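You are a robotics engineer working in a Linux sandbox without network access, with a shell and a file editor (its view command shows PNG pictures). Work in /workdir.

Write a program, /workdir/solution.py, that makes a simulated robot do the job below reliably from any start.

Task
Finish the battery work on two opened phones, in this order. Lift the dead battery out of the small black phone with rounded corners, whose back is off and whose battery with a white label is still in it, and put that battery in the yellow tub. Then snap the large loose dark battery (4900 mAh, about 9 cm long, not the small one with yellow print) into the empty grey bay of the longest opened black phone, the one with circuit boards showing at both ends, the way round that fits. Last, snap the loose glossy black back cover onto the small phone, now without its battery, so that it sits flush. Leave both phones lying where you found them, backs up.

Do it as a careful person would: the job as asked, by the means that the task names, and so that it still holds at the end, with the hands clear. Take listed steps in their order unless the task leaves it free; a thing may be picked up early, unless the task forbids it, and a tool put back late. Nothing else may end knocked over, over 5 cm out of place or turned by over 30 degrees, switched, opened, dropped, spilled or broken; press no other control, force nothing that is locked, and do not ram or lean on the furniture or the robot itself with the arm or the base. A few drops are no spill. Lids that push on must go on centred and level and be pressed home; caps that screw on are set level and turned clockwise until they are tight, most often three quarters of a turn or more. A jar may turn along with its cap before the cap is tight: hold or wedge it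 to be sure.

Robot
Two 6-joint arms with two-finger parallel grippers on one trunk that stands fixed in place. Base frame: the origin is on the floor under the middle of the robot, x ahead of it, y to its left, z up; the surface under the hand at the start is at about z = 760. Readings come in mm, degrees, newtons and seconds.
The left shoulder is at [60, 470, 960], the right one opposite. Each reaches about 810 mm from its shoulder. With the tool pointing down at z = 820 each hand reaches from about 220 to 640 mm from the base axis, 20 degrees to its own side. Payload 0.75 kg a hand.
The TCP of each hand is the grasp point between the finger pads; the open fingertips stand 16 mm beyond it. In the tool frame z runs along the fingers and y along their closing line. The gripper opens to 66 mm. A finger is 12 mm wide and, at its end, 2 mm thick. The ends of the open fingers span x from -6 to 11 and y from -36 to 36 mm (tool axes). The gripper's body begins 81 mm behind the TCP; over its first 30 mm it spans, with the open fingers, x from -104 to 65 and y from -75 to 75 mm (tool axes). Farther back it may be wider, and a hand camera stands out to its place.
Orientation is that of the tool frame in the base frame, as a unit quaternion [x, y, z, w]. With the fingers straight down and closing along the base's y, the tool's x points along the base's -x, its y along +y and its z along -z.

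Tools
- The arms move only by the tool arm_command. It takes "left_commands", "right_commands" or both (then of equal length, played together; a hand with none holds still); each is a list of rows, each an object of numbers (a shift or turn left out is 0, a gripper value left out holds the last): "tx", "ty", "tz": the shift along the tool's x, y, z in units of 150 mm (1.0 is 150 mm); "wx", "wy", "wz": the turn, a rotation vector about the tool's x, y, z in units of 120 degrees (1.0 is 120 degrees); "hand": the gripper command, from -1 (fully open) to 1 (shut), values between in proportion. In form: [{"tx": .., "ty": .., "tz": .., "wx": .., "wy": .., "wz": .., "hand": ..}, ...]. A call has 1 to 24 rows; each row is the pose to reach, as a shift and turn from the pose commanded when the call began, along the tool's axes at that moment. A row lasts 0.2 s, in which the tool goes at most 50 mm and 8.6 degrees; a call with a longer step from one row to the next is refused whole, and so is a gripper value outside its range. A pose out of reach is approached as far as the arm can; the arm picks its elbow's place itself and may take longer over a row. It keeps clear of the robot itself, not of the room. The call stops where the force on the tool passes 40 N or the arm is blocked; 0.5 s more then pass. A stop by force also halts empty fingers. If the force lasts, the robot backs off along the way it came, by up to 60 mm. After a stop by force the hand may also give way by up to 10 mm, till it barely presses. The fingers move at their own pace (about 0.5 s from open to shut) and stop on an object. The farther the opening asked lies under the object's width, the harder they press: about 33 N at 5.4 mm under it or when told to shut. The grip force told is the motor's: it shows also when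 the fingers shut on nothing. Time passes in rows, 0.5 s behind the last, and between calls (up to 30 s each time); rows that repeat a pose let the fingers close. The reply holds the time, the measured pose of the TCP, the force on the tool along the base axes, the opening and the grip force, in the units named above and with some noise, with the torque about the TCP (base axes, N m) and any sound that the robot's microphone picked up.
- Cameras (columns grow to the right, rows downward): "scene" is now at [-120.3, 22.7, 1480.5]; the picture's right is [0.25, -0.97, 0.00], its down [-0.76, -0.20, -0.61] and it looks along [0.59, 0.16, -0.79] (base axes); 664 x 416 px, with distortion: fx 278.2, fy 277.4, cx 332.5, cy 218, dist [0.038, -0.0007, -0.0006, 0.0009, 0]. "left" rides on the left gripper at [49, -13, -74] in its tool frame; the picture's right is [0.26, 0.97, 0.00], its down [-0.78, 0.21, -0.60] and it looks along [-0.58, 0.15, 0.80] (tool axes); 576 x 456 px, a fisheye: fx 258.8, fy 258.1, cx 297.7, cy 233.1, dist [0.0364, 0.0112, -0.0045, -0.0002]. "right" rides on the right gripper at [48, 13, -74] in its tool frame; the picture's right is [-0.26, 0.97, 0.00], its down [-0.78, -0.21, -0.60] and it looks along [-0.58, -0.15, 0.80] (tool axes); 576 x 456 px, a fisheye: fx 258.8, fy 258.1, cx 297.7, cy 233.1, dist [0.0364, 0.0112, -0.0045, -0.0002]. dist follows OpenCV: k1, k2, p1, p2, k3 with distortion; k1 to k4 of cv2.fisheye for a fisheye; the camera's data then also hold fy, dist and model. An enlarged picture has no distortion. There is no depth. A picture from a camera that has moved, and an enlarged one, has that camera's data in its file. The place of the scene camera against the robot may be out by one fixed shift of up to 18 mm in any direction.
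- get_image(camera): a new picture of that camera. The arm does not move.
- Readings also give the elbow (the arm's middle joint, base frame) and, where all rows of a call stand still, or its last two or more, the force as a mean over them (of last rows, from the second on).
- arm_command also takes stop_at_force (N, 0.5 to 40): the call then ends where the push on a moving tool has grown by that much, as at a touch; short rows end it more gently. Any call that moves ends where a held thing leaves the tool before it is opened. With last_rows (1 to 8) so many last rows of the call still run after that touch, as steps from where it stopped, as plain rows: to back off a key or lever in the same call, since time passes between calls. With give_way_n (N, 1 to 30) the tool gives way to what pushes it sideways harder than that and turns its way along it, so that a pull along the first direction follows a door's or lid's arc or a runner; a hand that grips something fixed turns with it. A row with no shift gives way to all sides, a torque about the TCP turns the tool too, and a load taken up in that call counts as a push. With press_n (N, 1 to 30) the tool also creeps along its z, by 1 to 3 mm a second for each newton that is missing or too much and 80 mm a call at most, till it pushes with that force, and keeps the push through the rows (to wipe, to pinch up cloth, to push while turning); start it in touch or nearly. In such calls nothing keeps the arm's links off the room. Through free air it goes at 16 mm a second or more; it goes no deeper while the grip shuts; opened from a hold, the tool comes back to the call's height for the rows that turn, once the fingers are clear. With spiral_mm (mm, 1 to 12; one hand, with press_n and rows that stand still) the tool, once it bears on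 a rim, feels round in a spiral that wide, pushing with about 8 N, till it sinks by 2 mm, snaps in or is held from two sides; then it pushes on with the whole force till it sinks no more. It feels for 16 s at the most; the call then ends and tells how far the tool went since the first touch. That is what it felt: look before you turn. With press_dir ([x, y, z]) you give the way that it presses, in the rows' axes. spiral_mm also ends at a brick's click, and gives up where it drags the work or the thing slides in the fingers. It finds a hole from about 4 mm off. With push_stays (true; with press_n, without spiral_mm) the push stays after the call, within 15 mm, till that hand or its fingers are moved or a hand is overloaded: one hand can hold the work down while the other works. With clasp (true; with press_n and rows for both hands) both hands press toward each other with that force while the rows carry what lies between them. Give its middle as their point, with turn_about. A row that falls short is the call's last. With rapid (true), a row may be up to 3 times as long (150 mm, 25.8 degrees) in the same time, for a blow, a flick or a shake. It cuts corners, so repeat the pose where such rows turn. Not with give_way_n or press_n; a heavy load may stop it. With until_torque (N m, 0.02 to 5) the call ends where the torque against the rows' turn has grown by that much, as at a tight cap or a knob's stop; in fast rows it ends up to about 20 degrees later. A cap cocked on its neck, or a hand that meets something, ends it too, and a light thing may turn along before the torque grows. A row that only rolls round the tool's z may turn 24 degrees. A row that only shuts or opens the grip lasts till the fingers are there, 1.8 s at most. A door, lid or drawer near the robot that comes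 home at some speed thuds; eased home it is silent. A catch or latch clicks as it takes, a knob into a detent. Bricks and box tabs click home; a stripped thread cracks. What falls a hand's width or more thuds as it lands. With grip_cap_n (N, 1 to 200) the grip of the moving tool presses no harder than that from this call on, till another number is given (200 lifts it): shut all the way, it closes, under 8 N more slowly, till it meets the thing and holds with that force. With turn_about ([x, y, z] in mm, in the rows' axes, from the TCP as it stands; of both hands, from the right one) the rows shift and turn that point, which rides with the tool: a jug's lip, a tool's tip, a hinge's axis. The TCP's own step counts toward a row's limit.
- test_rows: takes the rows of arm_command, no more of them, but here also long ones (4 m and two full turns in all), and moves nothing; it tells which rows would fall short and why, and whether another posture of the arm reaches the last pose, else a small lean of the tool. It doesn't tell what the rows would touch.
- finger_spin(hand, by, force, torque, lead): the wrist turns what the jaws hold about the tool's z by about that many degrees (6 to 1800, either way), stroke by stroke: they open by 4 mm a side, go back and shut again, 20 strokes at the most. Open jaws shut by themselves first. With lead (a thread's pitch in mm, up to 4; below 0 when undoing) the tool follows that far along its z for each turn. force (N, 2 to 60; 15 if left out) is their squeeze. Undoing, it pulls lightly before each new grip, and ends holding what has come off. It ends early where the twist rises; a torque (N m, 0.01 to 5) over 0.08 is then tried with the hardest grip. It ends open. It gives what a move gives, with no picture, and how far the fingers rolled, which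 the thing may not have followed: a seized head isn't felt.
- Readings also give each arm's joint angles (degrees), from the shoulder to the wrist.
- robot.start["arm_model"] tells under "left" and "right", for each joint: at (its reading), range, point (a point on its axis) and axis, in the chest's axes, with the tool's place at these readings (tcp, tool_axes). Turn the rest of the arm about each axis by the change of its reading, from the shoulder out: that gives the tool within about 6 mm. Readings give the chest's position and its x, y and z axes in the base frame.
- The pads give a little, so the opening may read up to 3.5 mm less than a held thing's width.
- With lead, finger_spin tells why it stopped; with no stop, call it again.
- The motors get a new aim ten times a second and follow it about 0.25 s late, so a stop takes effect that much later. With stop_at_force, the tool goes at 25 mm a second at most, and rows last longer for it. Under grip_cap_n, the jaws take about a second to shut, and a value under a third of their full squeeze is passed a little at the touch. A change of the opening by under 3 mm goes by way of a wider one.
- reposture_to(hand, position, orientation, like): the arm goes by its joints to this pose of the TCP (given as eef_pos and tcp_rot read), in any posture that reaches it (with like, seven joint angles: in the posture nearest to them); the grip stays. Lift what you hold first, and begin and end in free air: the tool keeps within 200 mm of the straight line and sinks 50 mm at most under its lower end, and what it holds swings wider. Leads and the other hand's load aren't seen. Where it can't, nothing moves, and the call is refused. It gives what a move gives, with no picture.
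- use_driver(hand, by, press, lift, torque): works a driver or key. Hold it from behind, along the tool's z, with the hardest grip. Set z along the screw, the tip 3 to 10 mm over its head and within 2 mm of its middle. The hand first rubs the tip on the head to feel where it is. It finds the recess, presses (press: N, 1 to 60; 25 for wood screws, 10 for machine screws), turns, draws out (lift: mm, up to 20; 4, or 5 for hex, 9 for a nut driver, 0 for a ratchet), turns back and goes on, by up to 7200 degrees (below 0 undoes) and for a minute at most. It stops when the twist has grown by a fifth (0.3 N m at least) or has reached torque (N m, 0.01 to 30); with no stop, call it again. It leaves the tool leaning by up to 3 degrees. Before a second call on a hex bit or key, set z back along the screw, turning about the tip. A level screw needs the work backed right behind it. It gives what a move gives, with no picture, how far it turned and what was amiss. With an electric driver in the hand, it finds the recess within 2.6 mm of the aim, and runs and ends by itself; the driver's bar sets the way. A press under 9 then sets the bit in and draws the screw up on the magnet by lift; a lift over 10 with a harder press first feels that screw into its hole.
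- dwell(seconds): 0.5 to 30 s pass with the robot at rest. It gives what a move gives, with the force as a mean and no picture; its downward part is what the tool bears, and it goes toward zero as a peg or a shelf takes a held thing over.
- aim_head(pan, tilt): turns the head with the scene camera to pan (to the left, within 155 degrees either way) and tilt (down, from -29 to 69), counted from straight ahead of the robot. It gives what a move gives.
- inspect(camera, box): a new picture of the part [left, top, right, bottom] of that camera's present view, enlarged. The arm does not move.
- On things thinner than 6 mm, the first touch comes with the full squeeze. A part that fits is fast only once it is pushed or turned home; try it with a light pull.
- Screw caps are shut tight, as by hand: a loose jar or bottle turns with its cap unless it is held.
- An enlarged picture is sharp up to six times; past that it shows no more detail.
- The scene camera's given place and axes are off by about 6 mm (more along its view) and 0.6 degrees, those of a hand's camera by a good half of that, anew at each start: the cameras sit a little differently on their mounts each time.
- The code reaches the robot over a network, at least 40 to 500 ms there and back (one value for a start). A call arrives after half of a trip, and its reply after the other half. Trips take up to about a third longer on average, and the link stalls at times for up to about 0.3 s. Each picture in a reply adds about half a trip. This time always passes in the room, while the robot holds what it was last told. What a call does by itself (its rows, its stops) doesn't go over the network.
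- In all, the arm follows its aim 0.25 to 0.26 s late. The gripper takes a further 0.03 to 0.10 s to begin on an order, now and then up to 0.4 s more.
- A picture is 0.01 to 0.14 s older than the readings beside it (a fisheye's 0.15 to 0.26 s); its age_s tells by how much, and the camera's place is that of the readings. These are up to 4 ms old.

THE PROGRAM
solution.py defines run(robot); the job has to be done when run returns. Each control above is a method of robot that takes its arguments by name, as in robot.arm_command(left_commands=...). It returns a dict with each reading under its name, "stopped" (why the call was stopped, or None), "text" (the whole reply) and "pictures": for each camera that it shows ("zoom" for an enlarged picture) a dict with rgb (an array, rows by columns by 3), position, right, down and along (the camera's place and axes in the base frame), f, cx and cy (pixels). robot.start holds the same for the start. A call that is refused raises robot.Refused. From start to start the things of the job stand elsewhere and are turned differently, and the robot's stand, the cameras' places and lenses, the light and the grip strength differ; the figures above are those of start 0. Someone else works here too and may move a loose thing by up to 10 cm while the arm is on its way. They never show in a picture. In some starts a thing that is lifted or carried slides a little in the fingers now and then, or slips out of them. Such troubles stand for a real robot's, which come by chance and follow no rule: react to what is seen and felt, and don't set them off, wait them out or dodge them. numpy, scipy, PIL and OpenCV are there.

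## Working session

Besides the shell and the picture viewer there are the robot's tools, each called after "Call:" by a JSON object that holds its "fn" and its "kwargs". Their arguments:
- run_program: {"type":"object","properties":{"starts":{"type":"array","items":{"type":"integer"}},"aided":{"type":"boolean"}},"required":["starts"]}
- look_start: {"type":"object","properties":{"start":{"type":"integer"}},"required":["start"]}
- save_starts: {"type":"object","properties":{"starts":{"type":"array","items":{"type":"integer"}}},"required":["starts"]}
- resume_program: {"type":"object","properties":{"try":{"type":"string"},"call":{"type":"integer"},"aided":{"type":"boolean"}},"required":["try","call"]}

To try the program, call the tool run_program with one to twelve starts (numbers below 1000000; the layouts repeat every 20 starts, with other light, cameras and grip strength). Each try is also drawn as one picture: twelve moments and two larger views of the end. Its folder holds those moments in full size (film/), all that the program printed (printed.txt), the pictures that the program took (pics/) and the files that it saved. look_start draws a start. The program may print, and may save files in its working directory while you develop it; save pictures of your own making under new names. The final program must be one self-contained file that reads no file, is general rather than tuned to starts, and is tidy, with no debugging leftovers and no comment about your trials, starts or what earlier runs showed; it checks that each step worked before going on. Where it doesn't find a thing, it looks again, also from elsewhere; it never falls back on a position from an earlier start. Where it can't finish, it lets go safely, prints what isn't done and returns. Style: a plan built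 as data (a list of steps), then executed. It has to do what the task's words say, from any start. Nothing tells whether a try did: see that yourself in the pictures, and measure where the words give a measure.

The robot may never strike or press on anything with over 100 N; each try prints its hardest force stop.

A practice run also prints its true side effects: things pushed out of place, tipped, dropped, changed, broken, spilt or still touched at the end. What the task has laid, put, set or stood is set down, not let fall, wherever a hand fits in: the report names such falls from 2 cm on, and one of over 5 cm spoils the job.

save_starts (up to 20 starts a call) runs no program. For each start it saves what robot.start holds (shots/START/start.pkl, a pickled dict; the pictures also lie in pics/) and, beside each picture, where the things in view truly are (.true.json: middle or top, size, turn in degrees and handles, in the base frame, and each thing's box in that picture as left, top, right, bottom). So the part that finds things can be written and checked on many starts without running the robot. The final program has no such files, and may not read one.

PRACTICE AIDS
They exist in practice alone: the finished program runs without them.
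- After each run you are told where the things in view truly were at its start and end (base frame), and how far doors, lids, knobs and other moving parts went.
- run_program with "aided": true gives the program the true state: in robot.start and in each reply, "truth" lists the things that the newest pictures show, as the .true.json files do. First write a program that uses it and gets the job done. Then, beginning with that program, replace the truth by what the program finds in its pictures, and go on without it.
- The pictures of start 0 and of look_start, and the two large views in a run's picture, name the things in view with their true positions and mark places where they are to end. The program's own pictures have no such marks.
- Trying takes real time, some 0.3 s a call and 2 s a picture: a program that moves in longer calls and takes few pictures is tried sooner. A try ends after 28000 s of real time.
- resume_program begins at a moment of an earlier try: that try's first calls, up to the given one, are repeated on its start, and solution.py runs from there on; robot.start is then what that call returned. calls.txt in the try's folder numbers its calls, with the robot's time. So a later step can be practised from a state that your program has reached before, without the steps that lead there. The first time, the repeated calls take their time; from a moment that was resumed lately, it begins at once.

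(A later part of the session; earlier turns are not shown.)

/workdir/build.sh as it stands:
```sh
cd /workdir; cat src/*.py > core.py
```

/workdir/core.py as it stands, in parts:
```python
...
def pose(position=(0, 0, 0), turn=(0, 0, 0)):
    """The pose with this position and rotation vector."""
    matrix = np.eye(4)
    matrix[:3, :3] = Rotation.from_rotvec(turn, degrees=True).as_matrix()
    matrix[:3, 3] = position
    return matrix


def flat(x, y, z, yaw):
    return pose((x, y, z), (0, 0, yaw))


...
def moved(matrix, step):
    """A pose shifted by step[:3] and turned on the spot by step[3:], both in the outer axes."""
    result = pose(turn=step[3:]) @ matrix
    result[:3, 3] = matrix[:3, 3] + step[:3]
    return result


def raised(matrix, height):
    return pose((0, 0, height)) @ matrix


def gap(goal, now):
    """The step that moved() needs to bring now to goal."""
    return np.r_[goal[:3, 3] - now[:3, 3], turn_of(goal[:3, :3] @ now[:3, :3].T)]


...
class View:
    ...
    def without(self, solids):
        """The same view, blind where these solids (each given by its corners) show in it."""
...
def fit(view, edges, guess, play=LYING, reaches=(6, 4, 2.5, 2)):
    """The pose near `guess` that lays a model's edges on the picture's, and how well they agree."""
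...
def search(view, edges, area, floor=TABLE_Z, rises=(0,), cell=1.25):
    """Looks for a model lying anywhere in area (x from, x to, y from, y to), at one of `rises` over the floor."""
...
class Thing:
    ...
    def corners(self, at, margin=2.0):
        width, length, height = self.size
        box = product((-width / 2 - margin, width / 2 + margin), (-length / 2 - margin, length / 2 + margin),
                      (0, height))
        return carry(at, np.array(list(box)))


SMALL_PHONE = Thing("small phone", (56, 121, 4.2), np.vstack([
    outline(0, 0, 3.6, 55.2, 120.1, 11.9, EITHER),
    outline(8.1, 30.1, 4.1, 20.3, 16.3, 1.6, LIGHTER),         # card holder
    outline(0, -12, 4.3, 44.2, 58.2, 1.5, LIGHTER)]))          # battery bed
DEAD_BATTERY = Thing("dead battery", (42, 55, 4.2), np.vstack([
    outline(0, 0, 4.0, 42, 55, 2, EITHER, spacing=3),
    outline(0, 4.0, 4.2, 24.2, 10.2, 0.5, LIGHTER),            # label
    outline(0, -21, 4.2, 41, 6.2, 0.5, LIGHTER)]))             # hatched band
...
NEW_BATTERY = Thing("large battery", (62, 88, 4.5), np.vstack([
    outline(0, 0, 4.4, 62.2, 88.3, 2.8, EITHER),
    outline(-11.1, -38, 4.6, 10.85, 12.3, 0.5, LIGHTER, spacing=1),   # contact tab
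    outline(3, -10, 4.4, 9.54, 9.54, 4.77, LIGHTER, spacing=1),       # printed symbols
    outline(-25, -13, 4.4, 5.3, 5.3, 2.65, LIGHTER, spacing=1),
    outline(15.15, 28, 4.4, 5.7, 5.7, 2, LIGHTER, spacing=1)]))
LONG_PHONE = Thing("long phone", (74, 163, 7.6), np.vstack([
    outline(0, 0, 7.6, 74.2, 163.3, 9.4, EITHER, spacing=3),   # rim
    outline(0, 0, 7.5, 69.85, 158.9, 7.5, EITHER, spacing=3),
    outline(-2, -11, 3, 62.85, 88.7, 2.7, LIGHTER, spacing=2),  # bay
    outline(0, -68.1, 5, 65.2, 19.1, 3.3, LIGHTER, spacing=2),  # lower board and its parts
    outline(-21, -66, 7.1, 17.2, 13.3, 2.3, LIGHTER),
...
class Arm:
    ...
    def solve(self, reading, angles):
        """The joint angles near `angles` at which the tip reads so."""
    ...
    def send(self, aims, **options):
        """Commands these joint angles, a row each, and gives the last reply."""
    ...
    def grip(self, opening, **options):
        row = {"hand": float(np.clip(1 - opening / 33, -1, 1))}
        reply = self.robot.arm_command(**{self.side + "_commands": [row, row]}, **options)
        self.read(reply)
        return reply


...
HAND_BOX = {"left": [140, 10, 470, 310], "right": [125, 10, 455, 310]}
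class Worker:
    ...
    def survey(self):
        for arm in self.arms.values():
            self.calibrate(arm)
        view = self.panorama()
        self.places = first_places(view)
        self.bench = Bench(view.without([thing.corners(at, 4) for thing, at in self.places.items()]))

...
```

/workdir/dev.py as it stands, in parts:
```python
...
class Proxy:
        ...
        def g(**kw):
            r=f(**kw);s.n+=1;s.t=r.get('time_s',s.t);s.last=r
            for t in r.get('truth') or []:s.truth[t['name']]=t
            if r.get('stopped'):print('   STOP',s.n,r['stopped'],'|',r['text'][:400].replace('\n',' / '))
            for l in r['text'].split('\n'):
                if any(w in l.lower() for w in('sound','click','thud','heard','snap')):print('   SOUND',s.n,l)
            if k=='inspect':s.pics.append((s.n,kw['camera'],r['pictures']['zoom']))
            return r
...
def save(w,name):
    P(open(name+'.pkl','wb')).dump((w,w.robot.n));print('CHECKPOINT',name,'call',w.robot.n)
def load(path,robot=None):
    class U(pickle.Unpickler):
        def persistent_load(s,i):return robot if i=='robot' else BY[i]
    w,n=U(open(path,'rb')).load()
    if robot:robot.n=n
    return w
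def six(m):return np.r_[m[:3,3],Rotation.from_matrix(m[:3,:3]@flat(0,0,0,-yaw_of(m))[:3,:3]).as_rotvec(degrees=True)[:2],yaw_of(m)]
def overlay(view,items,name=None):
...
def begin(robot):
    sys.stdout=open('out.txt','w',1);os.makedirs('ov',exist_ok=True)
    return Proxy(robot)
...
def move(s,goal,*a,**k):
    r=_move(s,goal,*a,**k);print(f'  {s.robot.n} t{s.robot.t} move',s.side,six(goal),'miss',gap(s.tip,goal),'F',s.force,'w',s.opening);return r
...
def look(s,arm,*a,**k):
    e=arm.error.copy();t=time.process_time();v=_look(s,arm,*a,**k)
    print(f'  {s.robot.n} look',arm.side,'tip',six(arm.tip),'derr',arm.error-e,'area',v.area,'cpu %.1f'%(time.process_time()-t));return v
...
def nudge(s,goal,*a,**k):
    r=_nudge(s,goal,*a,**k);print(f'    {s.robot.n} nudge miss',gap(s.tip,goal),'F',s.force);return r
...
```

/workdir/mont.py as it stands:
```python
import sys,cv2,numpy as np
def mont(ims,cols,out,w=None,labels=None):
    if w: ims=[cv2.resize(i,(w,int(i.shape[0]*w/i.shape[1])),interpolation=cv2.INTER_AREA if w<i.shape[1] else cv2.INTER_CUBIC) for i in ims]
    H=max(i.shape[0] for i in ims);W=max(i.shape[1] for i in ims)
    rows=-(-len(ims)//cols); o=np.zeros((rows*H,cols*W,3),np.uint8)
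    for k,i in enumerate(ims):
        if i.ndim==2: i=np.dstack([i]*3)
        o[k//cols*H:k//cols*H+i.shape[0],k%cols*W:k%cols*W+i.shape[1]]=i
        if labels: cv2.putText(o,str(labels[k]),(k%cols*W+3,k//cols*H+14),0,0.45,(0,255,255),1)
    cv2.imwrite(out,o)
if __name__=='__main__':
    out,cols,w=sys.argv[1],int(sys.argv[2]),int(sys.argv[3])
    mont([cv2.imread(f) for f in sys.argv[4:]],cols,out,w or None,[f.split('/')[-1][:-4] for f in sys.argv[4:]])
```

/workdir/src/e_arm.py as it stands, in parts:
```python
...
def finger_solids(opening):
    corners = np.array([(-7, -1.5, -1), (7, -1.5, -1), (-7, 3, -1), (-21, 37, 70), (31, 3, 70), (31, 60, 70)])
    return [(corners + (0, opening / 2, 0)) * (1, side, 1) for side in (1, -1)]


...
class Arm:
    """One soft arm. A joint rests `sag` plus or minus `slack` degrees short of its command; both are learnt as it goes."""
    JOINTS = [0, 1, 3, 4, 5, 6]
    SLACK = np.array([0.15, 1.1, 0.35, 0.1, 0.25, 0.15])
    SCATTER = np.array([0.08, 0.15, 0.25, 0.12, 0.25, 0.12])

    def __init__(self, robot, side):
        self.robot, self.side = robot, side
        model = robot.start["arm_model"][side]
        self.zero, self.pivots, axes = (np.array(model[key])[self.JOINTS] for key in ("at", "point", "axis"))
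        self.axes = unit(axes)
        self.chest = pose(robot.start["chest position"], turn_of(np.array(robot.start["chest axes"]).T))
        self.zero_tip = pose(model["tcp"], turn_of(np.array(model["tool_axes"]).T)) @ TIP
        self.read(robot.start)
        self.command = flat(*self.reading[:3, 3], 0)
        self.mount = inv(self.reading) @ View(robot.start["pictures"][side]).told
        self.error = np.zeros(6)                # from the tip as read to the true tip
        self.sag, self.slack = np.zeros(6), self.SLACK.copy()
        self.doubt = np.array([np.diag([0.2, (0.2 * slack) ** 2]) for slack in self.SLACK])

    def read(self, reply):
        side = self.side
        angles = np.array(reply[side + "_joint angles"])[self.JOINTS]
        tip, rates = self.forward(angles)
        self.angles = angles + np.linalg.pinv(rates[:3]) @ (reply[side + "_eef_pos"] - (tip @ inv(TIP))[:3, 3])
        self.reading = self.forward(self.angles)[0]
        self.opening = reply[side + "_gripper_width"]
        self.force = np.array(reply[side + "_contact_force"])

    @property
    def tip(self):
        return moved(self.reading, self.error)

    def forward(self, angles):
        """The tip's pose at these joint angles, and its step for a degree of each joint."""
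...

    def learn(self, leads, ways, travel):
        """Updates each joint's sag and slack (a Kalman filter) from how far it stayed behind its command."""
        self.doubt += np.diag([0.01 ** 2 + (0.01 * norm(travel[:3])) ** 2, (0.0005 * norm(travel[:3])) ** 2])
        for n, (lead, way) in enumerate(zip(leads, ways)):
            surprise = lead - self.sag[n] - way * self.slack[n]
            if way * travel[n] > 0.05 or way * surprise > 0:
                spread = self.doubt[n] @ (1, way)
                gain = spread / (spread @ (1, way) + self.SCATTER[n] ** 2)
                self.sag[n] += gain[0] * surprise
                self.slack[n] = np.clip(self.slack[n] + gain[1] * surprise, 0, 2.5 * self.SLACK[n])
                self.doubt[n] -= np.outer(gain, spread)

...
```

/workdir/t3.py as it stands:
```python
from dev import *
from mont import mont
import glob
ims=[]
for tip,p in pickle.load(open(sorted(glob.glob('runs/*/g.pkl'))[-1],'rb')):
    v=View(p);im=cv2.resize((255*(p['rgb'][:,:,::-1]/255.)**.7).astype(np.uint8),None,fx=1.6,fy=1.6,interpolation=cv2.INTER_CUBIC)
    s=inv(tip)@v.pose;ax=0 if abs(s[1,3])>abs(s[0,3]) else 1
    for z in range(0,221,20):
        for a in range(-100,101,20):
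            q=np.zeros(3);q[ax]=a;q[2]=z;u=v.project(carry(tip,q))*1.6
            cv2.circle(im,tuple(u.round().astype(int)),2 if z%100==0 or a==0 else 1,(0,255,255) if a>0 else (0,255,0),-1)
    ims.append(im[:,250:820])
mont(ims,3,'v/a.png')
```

Call:
{"fn": "run_program", "kwargs": {"starts": [5], "aided": true}}

```text
start 5: the program ran to its end; ended at 33 s after 15 calls; force stops 0; side effects: none; picture: runs/016_start5/film.png
truly, at the start (base frame, mm): black smartphone middle [410.0, 50.0, 762.0], turned -90.0 degrees; old phone battery middle [398.0, 50.0, 766.0], turned -90.0 degrees; yellow dead cell tub middle [370.0, -90.0, 790.0], turned -90.0 degrees; opened smartphone middle [398.0, -337.0, 764.0], turned 95.0 degrees; black back cover middle [270.0, 70.0, 763.0], turned 0.0 degrees; steel screw tray middle [525.0, 120.0, 766.0], turned -86.0 degrees; large phone battery middle [260.0, -250.0, 762.0], turned 0.0 degrees; red socket switch middle [550.0, 303.0, 798.0], turned to -12.0 degrees (shut -12.0, open 12.0); white tablet middle [639.0, -125.0, 773.0], turned -95.0 degrees; black tablet middle [652.0, -135.0, 764.0], turned -93.0 degrees
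truly, at the end (base frame, mm): black smartphone middle [410.0, 50.0, 762.0], turned -90.0 degrees; old phone battery middle [398.0, 50.0, 766.0], turned -90.0 degrees; yellow dead cell tub middle [370.0, -90.0, 790.0], turned -90.0 degrees; opened smartphone middle [398.0, -337.0, 764.0], turned 95.0 degrees; black back cover middle [270.0, 70.0, 763.0], turned 0.0 degrees; red socket switch middle [550.0, 303.0, 798.0], turned to -12.0 degrees (shut -12.0, open 12.0); large phone battery middle [260.0, -250.0, 762.0], turned 0.0 degrees; steel screw tray middle [525.0, 120.0, 766.0], turned -86.0 degrees; white phone frame middle [577.0, -320.0, 764.0], turned -63.0 degrees; main circuit board middle [590.0, -469.0, 761.0], turned -91.0 degrees; toothbrush middle [630.0, -500.0, 768.0], turned 86.0 degrees
truly, parts that move: red socket switch turns from -12 (shut) to 12 (open) degrees: -12 at the start, -12 to -12 on the way, -12 at the end
```

```bash
cd /workdir && python3 t3.py
```

```text
(no output)
```

View /workdir/v/a.png

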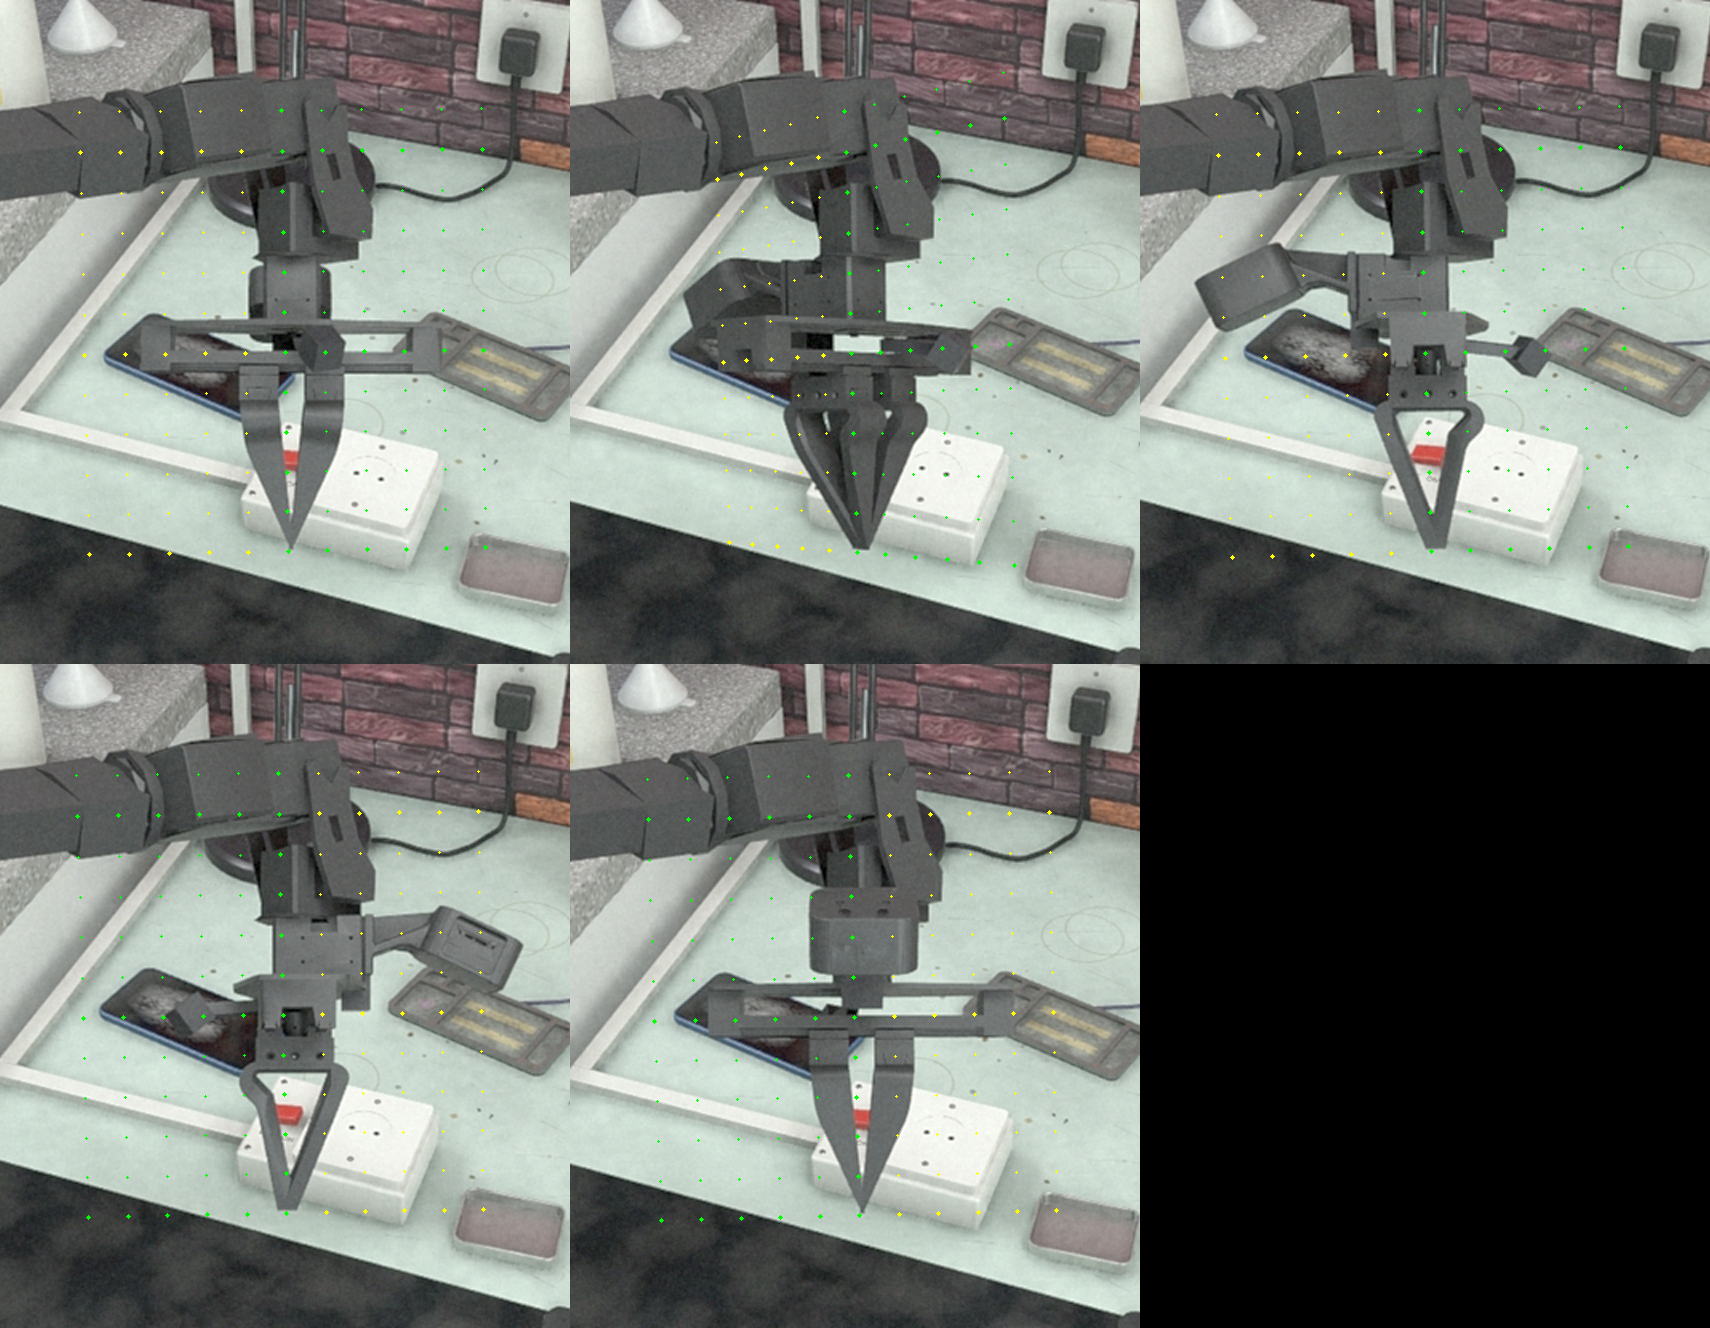

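```bash
cd /workdir && cat > solution.py <<'E'
import sys; sys.path.insert(0,'/workdir')
from dev import *
def run(robot):
    robot=begin(robot)
    w=load('/workdir/runs/015_start5/a.pkl',robot);arm=w.arms['left'];th=DEAD_BATTERY
    G=lambda h:w.places[th]@flat(0,0,h,90)
    def tr():
        robot.inspect(camera='left',box=HAND_BOX['left']);robot.tr(th,SMALL_PHONE)
    W=np.array([.5,.5,1,1,1,.7])
    for turn,h in(((0,14,0),4),((0,-14,0),4),((14,0,0),0)):
        arm.move(G(5));arm.nudge(G(5),W);arm.move(G(-1));arm.grip(0);tr()
        for dz in(0,-8,-16):
            q=arm.solve(moved(G(h+dz)@pose(turn=turn),-arm.error),arm.angles)+arm.sag
            r=arm.send([*np.linspace(arm.solve(arm.command,arm.angles),q,6),q,q]);print(turn,dz,six(arm.tip),arm.force,r['left_ft_torque'],arm.opening,'u',q-arm.angles-arm.sag);tr()
        arm.move(G(1));arm.grip(54);arm.move(G(8))
        v=w.look(arm);at,sc=search(v,th.edges,(330,470,-20,110),764.2);w.places[th]=at;print(six(at),sc)
E
```

```text
(no output)
```

Call:
{"fn": "resume_program", "kwargs": {"try": "015_start5", "call": 43, "aided": true}}

```text
start 5: the program ran to its end; ended at 122 s after 45 calls; force stops 0; side effects: none; picture: runs/017_start5/film.png
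truly, at the start (base frame, mm): black smartphone middle [410.0, 50.0, 762.0], turned -90.0 degrees; old phone battery middle [398.0, 50.0, 766.0], turned -90.0 degrees; yellow dead cell tub middle [370.0, -90.0, 790.0], turned -90.0 degrees; opened smartphone middle [398.0, -337.0, 764.0], turned 95.0 degrees; black back cover middle [270.0, 70.0, 763.0], turned 0.0 degrees; steel screw tray middle [525.0, 120.0, 766.0], turned -86.0 degrees; large phone battery middle [260.0, -250.0, 762.0], turned 0.0 degrees; red socket switch middle [550.0, 303.0, 798.0], turned to -12.0 degrees (shut -12.0, open 12.0); white tablet middle [639.0, -125.0, 773.0], turned -95.0 degrees; black tablet middle [652.0, -135.0, 764.0], turned -93.0 degrees
truly, at the end (base frame, mm): black smartphone middle [410.0, 46.0, 762.0], turned -91.0 degrees; old phone battery middle [398.0, 47.0, 768.0], turned -89.0 degrees; yellow dead cell tub middle [370.0, -90.0, 790.0], turned -90.0 degrees; opened smartphone middle [398.0, -337.0, 764.0], turned 95.0 degrees; black back cover middle [270.0, 70.0, 763.0], turned 0.0 degrees; steel screw tray middle [525.0, 120.0, 766.0], turned -86.0 degrees; white tablet middle [639.0, -125.0, 773.0], turned -95.0 degrees; black tablet middle [652.0, -135.0, 764.0], turned -93.0 degrees; large phone battery middle [260.0, -250.0, 762.0], turned 0.0 degrees; purple wire middle [774.0, 56.0, 762.0]; stripped donor phone middle [750.0, 200.0, 763.0], turned -15.0 degrees; white phone frame middle [577.0, -320.0, 764.0], turned -63.0 degrees; main circuit board middle [590.0, -469.0, 761.0], turned -91.0 degrees; toothbrush middle [630.0, -500.0, 768.0], turned 86.0 degrees
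truly, parts that move: red socket switch turns from -12 (shut) to 12 (open) degrees: -12 at the start, -12 to -12 on the way, -12 at the end
```

```bash
cd /workdir && d=$(ls -d runs/* | tail -1); echo $d; cat $d/out.txt | sed 's/  */ /g'
```

```text
runs/017_start5
 44 t64.7 move left [400.62 44.23 769.2 0. 0. 0.1 ] miss [ 2.13 -0.69 1.15 -0.15 -0.11 0.15] F [-6. 5.4 -0.7] w 54.0
 45 nudge miss [-0.73 0.38 -2.52 0.35 0.77 -0.19] F [-9.6 12.3 -1.3]
 46 t67.9 move left [400.62 44.23 763.2 0. 0. 0.1 ] miss [ 1.32 -1.22 1.75 -0.26 -0.07 -0.15] F [-3.7 2.8 -2.9] w 54.0
 TRUE dead battery {'centre': [398.0, 49.0, 766.0], 'yaw': -90.0, 'tilt': 0, 'foot_top_z': [764.0, 769.0]}
 TRUE small phone {'centre': [410.0, 49.0, 762.0], 'yaw': -90.0, 'tilt': 0, 'foot_top_z': [760.0, 764.0]}
(0, 14, 0) 0 [403.08 42.59 777.78 -0.78 12.97 0.08] [-18.8 20.9 4.1] [-0.12, -0.53, 0.06] 40.8 u [-0.02 1.44 -0.79 0.21 0.63 -0.13]
 TRUE dead battery {'centre': [399.0, 48.0, 780.0], 'yaw': -90.0, 'tilt': 11, 'foot_top_z': [773.0, 788.0]}
 TRUE small phone {'centre': [410.0, 48.0, 774.0], 'yaw': -90.0, 'tilt': 11, 'foot_top_z': [760.0, 788.0]}
 SOUND 51 heard: pop
(0, 14, 0) -8 [402.41 42.42 769.61 -0.63 13.23 0.1 ] [-4.1 3.3 4. ] [0.31, 0.19, -0.09] 40.8 u [-0.04 1.24 -0.46 0.12 0.22 -0.2 ]
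 TRUE dead battery {'centre': [399.0, 48.0, 772.0], 'yaw': -90.0, 'tilt': 11, 'foot_top_z': [764.0, 780.0]}
 TRUE small phone {'centre': [409.0, 48.0, 762.0], 'yaw': -90.0, 'tilt': 0, 'foot_top_z': [760.0, 764.0]}
(0, 14, 0) -16 [403.57 40.92 767.49 -1.05 12.98 0.08] [-15.1 15.5 9.9] [0.3, -0.03, -0.02] 40.8 u [-0.02 1.8 -0.38 0.02 0.05 -0.25]
 TRUE dead battery {'centre': [400.0, 47.0, 770.0], 'yaw': -90.0, 'tilt': 8, 'foot_top_z': [764.0, 776.0]}
 TRUE small phone {'centre': [410.0, 47.0, 762.0], 'yaw': -90.0, 'tilt': 0, 'foot_top_z': [760.0, 764.0]}
 55 t79.0 move left [400.62 44.23 765.2 0. 0. 0.1 ] miss [-0.59 -1.85 3.84 -0.34 -0.36 -0.12] F [-4.3 5.8 -0.3] w 40.8
 57 t81.8 move left [400.62 44.23 772.2 0. 0. 0.1 ] miss [ 0.04 1.39 -1.54 0.12 0.26 -0.08] F [-9. 10.7 0.1] w 53.8
 58 look left tip [401.2 45.12 770.7 -0.08 0.18 0.09] derr [ 0.54 -0.5 0.04 -0.2 -0.08 0.06] area 7635 cpu 0.1
[400.82 42.16 764.2 0. -0. -89.67] 0.9487513029736515
 59 t84.1 move left [400.82 42.16 769.2 0. -0. 0.33] miss [ 0.88 0.21 -2.4 0.1 0.07 0.14] F [ 10.5 -12.1 -1.1] w 53.8
 60 nudge miss [-0.8 0.66 -2.39 0.27 0.35 0.13] F [ 1. -2.2 -1.1]
 61 t87.8 move left [400.82 42.16 763.2 0. -0. 0.33] miss [ 0.24 -0.61 1.19 -0.29 -0.14 0.1 ] F [ 9.4 -11.1 2.5] w 53.6
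 TRUE dead battery {'centre': [398.0, 48.0, 768.0], 'yaw': -90.0, 'tilt': 0, 'foot_top_z': [765.0, 770.0]}
 TRUE small phone {'centre': [410.0, 47.0, 762.0], 'yaw': -90.0, 'tilt': 0, 'foot_top_z': [760.0, 764.0]}
(0, -14, 0) 0 [401.09 40.68 767.4 -0.25 -13.71 0.16] [ 12. -17.9 1.4] [0.41, 0.4, 0.1] 40.8 u [ 0.11 -0.23 0.33 -0.56 0.1 0.64]
 TRUE dead battery {'centre': [399.0, 47.0, 770.0], 'yaw': -90.0, 'tilt': 8, 'foot_top_z': [764.0, 776.0]}
 TRUE small phone {'centre': [411.0, 47.0, 762.0], 'yaw': -90.0, 'tilt': 0, 'foot_top_z': [760.0, 764.0]}
(0, -14, 0) -8 [402.61 38.82 767.52 -0.82 -14.15 0.13] [ 5.3 -8.4 4.7] [0.45, 0.38, 0.07] 40.8 u [ 0.12 0.65 0.3 -0.55 -0.02 0.85]
 TRUE dead battery {'centre': [400.0, 46.0, 770.0], 'yaw': -90.0, 'tilt': 8, 'foot_top_z': [764.0, 776.0]}
 TRUE small phone {'centre': [412.0, 46.0, 762.0], 'yaw': -90.0, 'tilt': 0, 'foot_top_z': [760.0, 764.0]}
(0, -14, 0) -16 [404.16 36.84 767.04 -1.45 -14.67 0.2 ] [ 3.2 -4.4 9.7] [0.5, 0.42, 0.1] 40.8 u [ 0.11 1.51 0.14 -0.46 0.11 0.87]
 TRUE dead battery {'centre': [402.0, 44.0, 770.0], 'yaw': -90.0, 'tilt': 7, 'foot_top_z': [764.0, 776.0]}
 TRUE small phone {'centre': [413.0, 45.0, 762.0], 'yaw': -89.0, 'tilt': 0, 'foot_top_z': [760.0, 764.0]}
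 70 t98.6 move left [400.82 42.16 765.2 0. -0. 0.33] miss [ 0.31 -1.34 1.6 -0.04 -0.03 0.2 ] F [ 3. -3.2 2.7] w 40.8
 72 t101.7 move left [400.82 42.16 772.2 0. -0. 0.33] miss [-1.18 1.67 -4.69 0.37 0.31 0.18] F [ 6.8 -8.9 -2.4] w 53.8
 73 look left tip [399.23 44.36 767.56 0.51 0.41 0.49] derr [-0.41 0.52 0.05 0.14 0.1 -0.03] area 7248 cpu 0.1
[401.29 41.29 764.2 0. -0. -88.99] 0.9342011451520618
 74 t104.2 move left [401.29 41.29 769.2 0. -0. 1.01] miss [-0.2 0.88 -1.05 0.27 0.21 -0.12] F [-3.4 4.5 -1.1] w 53.8
 75 nudge miss [ 0.13 0.2 -0.55 0.04 0.13 0.04] F [ 7.1 -9.6 -1.2]
 76 t107.5 move left [401.29 41.29 763.2 0. -0. 1.01] miss [ 0.87 -0.65 1.44 -0.14 -0.01 0.04] F [-2.6 3.8 -0.2] w 53.8
 TRUE dead battery {'centre': [399.0, 47.0, 768.0], 'yaw': -89.0, 'tilt': 0, 'foot_top_z': [765.0, 770.0]}
 TRUE small phone {'centre': [411.0, 46.0, 762.0], 'yaw': -90.0, 'tilt': 0, 'foot_top_z': [760.0, 764.0]}
(14, 0, 0) 0 [403.29 39.76 772.18 13.19 -0.2 0.91] [-19.1 27.4 1. ] [-0.38, -0.13, -0.06] 40.8 u [ 0.11 1.09 -0.48 -0.08 0.32 0.2 ]
 TRUE dead battery {'centre': [400.0, 45.0, 776.0], 'yaw': -89.0, 'tilt': 13, 'foot_top_z': [769.0, 783.0]}
 TRUE small phone {'centre': [411.0, 47.0, 762.0], 'yaw': -91.0, 'tilt': 0, 'foot_top_z': [760.0, 764.0]}
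(14, 0, 0) -8 [403.36 38.31 768.86 13.08 -0.41 0.91] [-9.6 13.3 6.7] [0.1, 0.19, 0.0] 40.8 u [-0.01 1.38 -0.14 0. -0.12 0.11]
 TRUE dead battery {'centre': [400.0, 44.0, 772.0], 'yaw': -89.0, 'tilt': 13, 'foot_top_z': [765.0, 780.0]}
 TRUE small phone {'centre': [411.0, 47.0, 762.0], 'yaw': -91.0, 'tilt': 0, 'foot_top_z': [760.0, 764.0]}
(14, 0, 0) -16 [405.04 36.3 768.23 12.64 -0.72 0.89] [-15.9 22.7 12.8] [0.0, 0.31, -0.05] 40.8 u [ 0.01 1.91 0.32 0. -0.56 0.22]
 TRUE dead battery {'centre': [402.0, 42.0, 772.0], 'yaw': -89.0, 'tilt': 13, 'foot_top_z': [765.0, 779.0]}
 TRUE small phone {'centre': [413.0, 45.0, 762.0], 'yaw': -91.0, 'tilt': 0, 'foot_top_z': [760.0, 764.0]}
 85 t119.0 move left [401.29 41.29 765.2 0. -0. 1.01] miss [-0.07 -0.26 0.75 0.1 0.06 -0.09] F [-10.5 13.7 -1.5] w 40.8
 87 t121.8 move left [401.29 41.29 772.2 0. -0. 1.01] miss [-0.88 0.79 -3.45 0.42 0.21 0.14] F [ 3.5 -4.2 -2.2] w 53.8
 88 look left tip [400.56 42.22 768.95 0.35 0.28 1.22] derr [ 0.15 0.14 0.2 -0.07 0.07 0.07] area 7374 cpu 0.1
[400.84 40.93 764.2 0. -0. -89.13] 0.9405279534344813
```

```bash
cd /workdir && python3 - <<'E'
s=open('src/e_arm.py').read()
s=s.replace("    SCATTER =","    GIVE = np.array([0, 0.22, 0.25, 0, 0, 0])       # degrees per N m\n    SCATTER =")
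s=s.replace('''    def learn(self''','''    def settle(self, goal, within, tries=8):
        """Nudges the tip till it is off `goal` by no more than `within` (mm and degrees, base axes)."""
        for _ in range(tries):
            if np.all(np.abs(gap(goal, self.tip)) < 1.4 * within):
                return True
            self.nudge(goal, within)
        return False

    def bear(self, force, rows=3):
        """Bears straight down with about this force on what the hand touches, and eases off again."""
        rates = self.forward(self.angles)[1]
        rest, down = self.angles + self.sag, np.linalg.solve(rates, (0, 0, -1, 0, 0, 0))
        push = np.sign(down) * self.slack * (0, 1, 0, 0, 0, 0) - self.GIVE * np.degrees(rates[2]) * force / 1000
        return self.send([rest + push * share for share in (*np.linspace(0, 1, rows + 1)[1:], 1, 1, 1)])

    def learn(self''')
s=s.replace('''        self.force = np.array(reply[side + "_contact_force"])
''','''        self.force = np.array(reply[side + "_contact_force"])
        self.heard += "".join(line for line in reply["text"].splitlines() if line.startswith("heard"))
''')
s=s.replace("        self.read(robot.start)\n","        self.heard = \"\"\n        self.read(robot.start)\n")
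s=s.replace("corners = np.array([(-7, -1.5, -1), (7, -1.5, -1), (-7, 3, -1), (-21, 37, 70), (31, 3, 70), (31, 60, 70)])","corners = np.array([(-7, -1.5, -1), (7, -1.5, -1), (-7, 3, -1), (-21, 37, 70), (31, 3, 70), (-21, 3, 70)])")
open('src/e_arm.py','w').write(s)
E
sh build.sh; cat > ex.py <<'E'
from dev import *
W=np.array([.5,.5,1,1,1,.7]);FREE=np.full(6,30.)
class X:
    def __init__(s,w):s.w=w;s.r=w.robot
    def see(s,arm,th):
        w=s.w;v=w.look(arm,60 if not arm.error.any() else 25);g=w.places[th]
        v2=v.without([t.corners(arm.tip@a) for t,a in w.held.items()])
        at,sc=fit(v2,th.edges,g)
        if sc<.6:
            print('   fit low',sc);x,y=g[:2,3];at,sc=max((at,sc),search(v2,th.edges,(x-170,x+170,y-170,y+170),g[2,3]),key=lambda f:f[1])
        print('   fit',th.name,gap(at,g),round(sc,2));w.places[th]=at;overlay(v2,[(th.edges,at)],f'ov/{s.r.n:03d}.png')
    def held(s,arm,th):
        w=s.w;v=w.look(arm);at,sc=fit(v,th.edges,arm.tip@w.held[th],FREE);w.held[th]=inv(arm.tip)@at
        print('   held',six(w.held[th]),round(sc,2));overlay(v,[(th.edges,at)],f'ov/{s.r.n:03d}.png')
    def pick(s,arm,th,yaw,op):
        w=s.w;G=lambda h:w.places[th]@flat(0,0,h,yaw)
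        arm.grip(op);arm.move(G(110));s.see(arm,th);arm.move(G(22));s.see(arm,th)
        for k in range(3):
            arm.move(G(th.size[2]+4));arm.settle(G(th.size[2]+4),W);arm.move(G(-1.5));s.see(arm,th)
            e=six(inv(G(0))@arm.tip);print('   down',e)
            if e[2]<1.5:break
        arm.grip(0);w.held[th]=inv(arm.tip)@w.places[th];w.held[th][1,3]=0;print('   gripped',arm.opening)
E
cat > solution.py <<'E'
import sys; sys.path.insert(0,'/workdir')
from ex import *
def run(robot):
    robot=begin(robot)
    w=Worker(robot);w.survey();arm=w.arms['right'];x=X(w);th=NEW_BATTERY
    x.pick(arm,th,-90,66);arm.move(raised(arm.tip,25));x.held(arm,th);robot.tr(th);save(w,'a')
    S=lambda h,dy=0:w.places[LONG_PHONE]@flat(-2,-11+dy,3+h,0)@inv(w.held[th])
    arm.move(S(25,-40));x.see(arm,LONG_PHONE);arm.move(S(12));x.see(arm,LONG_PHONE);x.held(arm,th);arm.settle(S(9),W);save(w,'b')
    arm.move(S(-1));x.held(arm,th);print(six(inv(S(0))@arm.tip));robot.tr(th,LONG_PHONE);save(w,'c')
    arm.grip(66);del w.held[th];arm.move(raised(arm.tip,20));w.places[th]=w.places[LONG_PHONE]@flat(-2,-11,3,0);x.see(arm,th);robot.tr(th,LONG_PHONE);save(w,'d')
    arm.grip(0);G=lambda h:w.places[th]@flat(0,0,h,-90)
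    arm.move(G(4))
    for f in(5,10,15,20,25):
        r=arm.bear(f);print(f,six(arm.tip),arm.force)
    arm.move(G(40));arm.grip(66);x.see(arm,th);robot.tr(th,LONG_PHONE)
E
```

```text
(no output)
```

Call:
{"fn": "run_program", "kwargs": {"starts": [5], "aided": true}}

```text
start 5: the program ran to its end; ended at 79 s after 51 calls; force stops 0; side effects: none; picture: runs/018_start5/film.png
truly, at the start (base frame, mm): black smartphone middle [410.0, 50.0, 762.0], turned -90.0 degrees; old phone battery middle [398.0, 50.0, 766.0], turned -90.0 degrees; yellow dead cell tub middle [370.0, -90.0, 790.0], turned -90.0 degrees; opened smartphone middle [398.0, -337.0, 764.0], turned 95.0 degrees; black back cover middle [270.0, 70.0, 763.0], turned 0.0 degrees; steel screw tray middle [525.0, 120.0, 766.0], turned -86.0 degrees; large phone battery middle [260.0, -250.0, 762.0], turned 0.0 degrees; red socket switch middle [550.0, 303.0, 798.0], turned to -12.0 degrees (shut -12.0, open 12.0); white tablet middle [639.0, -125.0, 773.0], turned -95.0 degrees; black tablet middle [652.0, -135.0, 764.0], turned -93.0 degrees
truly, at the end (base frame, mm): black smartphone middle [410.0, 50.0, 762.0], turned -90.0 degrees; old phone battery middle [398.0, 50.0, 766.0], turned -90.0 degrees; yellow dead cell tub middle [370.0, -90.0, 790.0], turned -90.0 degrees; opened smartphone middle [398.0, -339.0, 764.0], turned 96.0 degrees; large phone battery middle [409.0, -340.0, 765.0], turned 95.0 degrees; white phone frame middle [577.0, -320.0, 764.0], turned -63.0 degrees; main circuit board middle [590.0, -469.0, 761.0], turned -91.0 degrees; toothbrush middle [630.0, -500.0, 768.0], turned 86.0 degrees; charging port board middle [659.0,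 -517.0, 761.0], turned -112.0 degrees; white tablet middle [639.0, -125.0, 773.0], turned -95.0 degrees; black tablet middle [652.0, -135.0, 764.0], turned -93.0 degrees; phone chassis middle [712.0, -440.0, 763.0], turned -91.0 degrees; silver screwdriver middle [646.0, -594.0, 765.0], turned -63.0 degrees; red socket switch middle [550.0, 303.0, 798.0], turned to -12.0 degrees (shut -12.0, open 12.0); small charging plug middle [627.0, -634.0, 763.0], turned 123.0 degrees; phone battery middle [753.0, -544.0, 762.0], turned -130.0 degrees
truly, parts that move: red socket switch turns from -12 (shut) to 12 (open) degrees: -12 at the start, -12 to -12 on the way, -12 at the end
```

```bash
cd /workdir && d=$(ls -d runs/* | tail -1); echo $d; cat $d/out.txt | sed 's/  */ /g'; python3 mont.py v/a.png 5 380 $(ls $d/ov/*.png | tail -10)
```

```text
runs/018_start5
 2 t5.3 move left [ 330. 390. 1040. 0. -21. 0.] miss [-0.55 0.48 5.38 -0.45 -0.13 0.16] F [0.1 1.4 2.4] w 40.0
 5 t10.0 move right [ 330. -390. 1040. 0. -21. 0.] miss [-0.97 0.25 2.67 0.22 -0.18 0.11] F [ 1.7 -1.4 3.6] w 40.0
[('yellow tub', 0.74), ('dead battery', 0.94), ('long phone', 0.7), ('small phone', 0.92), ('large battery', 1.0)]
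0.8493356598321682 [ 0. 0. 1.08 -0.07 -0.22 -0. ]
 17 t28.4 move right [ 263.59 -255.91 870. 0. 0. -89.83] miss [-1.89 -3.07 -4.33 -0.67 0.71 -0.09] F [-0.5 -0.1 -3.1] w 66.0
 18 look right tip [ 264.74 -265.39 866.67 -0.58 2.26 -94.1 ] derr [ 3.03 -6.41 0.99 -0.01 1.5 -4.2 ] area 26649 cpu 0.3
 fit large battery [-0.02 -0.03 -0. -0. -0. -0.03] 1.0
 19 t31.6 move right [ 263.57 -255.94 782. 0. 0. -89.86] miss [-0.72 -1.12 -0.11 -0.16 0.05 0.07] F [-3. -2.7 -1.7] w 66.0
 20 look right tip [ 264.26 -258.54 781.26 -0.41 -0.04 -90.27] derr [ 1.42 -1.48 -0.63 -0.23 -0.1 -0.49] area 8993 cpu 0.1
 fit large battery [ 0.02 0.05 -0. 0. -0. 0.01] 1.0
 21 t34.1 move right [ 263.58 -255.88 768.5 0. 0. -89.85] miss [-1.42 -0.23 0.16 -0.27 0.23 0.09] F [-4.4 -1.8 -3.6] w 66.0
 22 nudge miss [ 0.27 -0.43 0.26 -0.3 -0.13 -0.04] F [-2.5 -1.8 -3.4]
 23 t37.5 move right [ 263.58 -255.88 758.5 0. 0. -89.85] miss [ 1.17 0.68 2.28 0.08 -0.14 0.22] F [-1.5 -3.2 8.6] w 66.0
 24 look right tip [ 265.09 -255.65 760.6 0.02 -0.21 -89.81] derr [ 0.34 -0.44 -0.17 -0.05 -0.08 -0.18] area 6748 cpu 0.1
 fit large battery [-0. -0. -0. 0. -0. -0.01] 0.99
 down [-0.24 1.51 0.6 0.21 0.02 0.05]
 gripped 61.0
 26 t41.3 move right [ 264.99 -255.21 785.41 0.13 -0.2 -89.94] miss [-0.62 -1.06 -2.01 -0.19 0.02 0.09] F [ 5.4 5.1 -4.4] w 61.0
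 27 look right tip [ 263.72 -255.66 783.27 -0. 0.08 -89.66] derr [-0.64 0.61 -0.13 0.04 0.26 0.19] area 8092 cpu 0.1
 held [ 0.26 -0.16 -0.57 -0.15 -0.07 89.99] 0.98
 TRUE large battery {'centre': [260.0, -250.0, 785.0], 'yaw': 0.0, 'tilt': 0, 'foot_top_z': [783.0, 787.0]}
CHECKPOINT a call 27
 29 t48.9 move right [ 452.56 -339.82 788.57 0.14 0.08 5.4 ] miss [-0.95 0.91 -4.45 0.13 0.65 -0.11] F [ 2.5 1.4 -2.1] w 61.0
 30 look right tip [ 449.69 -338.08 784.71 1.61 0.67 5.41] derr [-1.92 0.84 0.59 1.34 -0.02 0.12] area 7147 cpu 0.1
 fit low 0.5268880326680837
 fit long phone [-0.01 0.02 0. -0. -0. -0.11] 0.53
 31 t51.9 move right [ 412.72 -343.58 775.57 0.14 0.08 5.3 ] miss [ 0.3 0.86 0.32 0.13 -0.2 -0.11] F [-4. -0.6 -2.7] w 61.0
 32 look right tip [ 413.4 -343.22 775.91 0.1 -0.27 5.06] derr [ 0.38 -0.49 0.02 -0.17 -0.16 -0.13] area 6700 cpu 0.1
 fit long phone [-0.07 -0.07 0. -0. -0. 0.17] 0.81
 33 look right tip [ 413.13 -343.26 775.97 0.06 -0.19 5.05] derr [-0.27 -0.04 0.06 -0.04 0.07 -0.01] area 6824 cpu 0.1
 held [ 0.23 -0.16 -0.61 -0.11 0.04 90. ] 0.88
 34 nudge miss [ 0.89 0.34 1.45 -0.08 -0.26 -0.02] F [ 0.4 -0.5 -2.7]
 35 nudge miss [ 0.09 -0.73 0.46 -0.26 0.04 0.22] F [ 5.1 1.2 -1.7]
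 36 nudge miss [-0.16 0.39 0.46 -0.22 -0.04 0.16] F [ 6.6 1.1 -4.9]
CHECKPOINT b call 36
 37 t58.8 move right [ 412.68 -343.61 762.61 0.11 -0.03 5.46] miss [ 0.35 0.7 5.74 0.17 -0.52 0.24] F [-7.5 -0.6 5.3] w 61.0
 38 look right tip [ 413.06 -342.91 768.18 0.22 -0.63 5.72] derr [ 0.03 0. -0.18 -0.06 -0.08 0.01] area 5763 cpu 0.1
 held [ 0.19 -0.2 -0.36 -0.14 0.37 89.99] 0.87
[ 0.43 0.63 4.81 0.03 -0.28 0.25]
 TRUE large battery {'centre': [409.0, -337.0, 770.0], 'yaw': 96.0, 'tilt': 1, 'foot_top_z': [767.0, 773.0]}
 TRUE long phone {'centre': [398.0, -337.0, 764.0], 'yaw': 95.0, 'tilt': 0, 'foot_top_z': [760.0, 768.0]}
CHECKPOINT c call 38
 40 t62.2 move right [ 413.28 -342.58 788.37 0.32 -0.71 5.54] miss [-0.33 -0.16 1.19 0.12 -0.21 0.06] F [-0.4 -0.1 -1.9] w 66.0
 41 look right tip [ 413.13 -342.62 789.58 0.58 -0.89 5.7 ] derr [0.18 0.12 0.01 0.15 0.03 0.11] area 10104 cpu 0.1
 fit large battery [ 1.05 -1.5 0. -0. -0. 0.53] 0.72
 TRUE large battery {'centre': [410.0, -339.0, 766.0], 'yaw': 95.0, 'tilt': 0, 'foot_top_z': [764.0, 768.0]}
 TRUE long phone {'centre': [398.0, -339.0, 764.0], 'yaw': 96.0, 'tilt': 0, 'foot_top_z': [760.0, 768.0]}
CHECKPOINT d call 41
 SOUND 43 heard: snap
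 43 t66.2 move right [ 413.99 -345.25 767. -0. -0. 5.99] miss [-0.15 -0.25 1.21 -0.01 -0.09 -0.14] F [-8.1 -3.1 -0.2] w 0.0
5 [ 414.11 -345.36 767.91 0.19 -0.08 5.92] [-4.6 -1.7 12.3]
10 [ 414.12 -345.37 767.91 0.14 -0.1 5.92] [-2.5 -1.2 17.4]
15 [ 414.12 -345.37 767.71 0.16 -0.16 5.92] [ 6.9 1.8 22.1]
20 [ 414.14 -345.35 767.7 0.23 -0.19 5.92] [ 6.3 1.5 26.5]
25 [ 414.12 -345.51 767.6 0.37 -0.21 5.87] [10.7 4.5 31.2]
 49 t77.8 move right [ 413.99 -345.25 803. -0. -0. 5.99] miss [-0.43 -0.29 0.22 -0.08 0.1 -0.12] F [-3.5 -2.9 -1. ] w 0.0
 51 look right tip [ 413.73 -345.45 803.19 -0.3 -0.06 5.79] derr [-0.16 0.14 -0.23 -0.02 -0.04 0. ] area 15055 cpu 0.1
 fit large battery [-0.96 -0.43 -0. 0. 0. -0.41] 0.91
 TRUE large battery {'centre': [409.0, -340.0, 765.0], 'yaw': 95.0, 'tilt': 0, 'foot_top_z': [763.0, 767.0]}
 TRUE long phone {'centre': [398.0, -339.0, 764.0], 'yaw': 96.0, 'tilt': 0, 'foot_top_z': [760.0, 768.0]}
```

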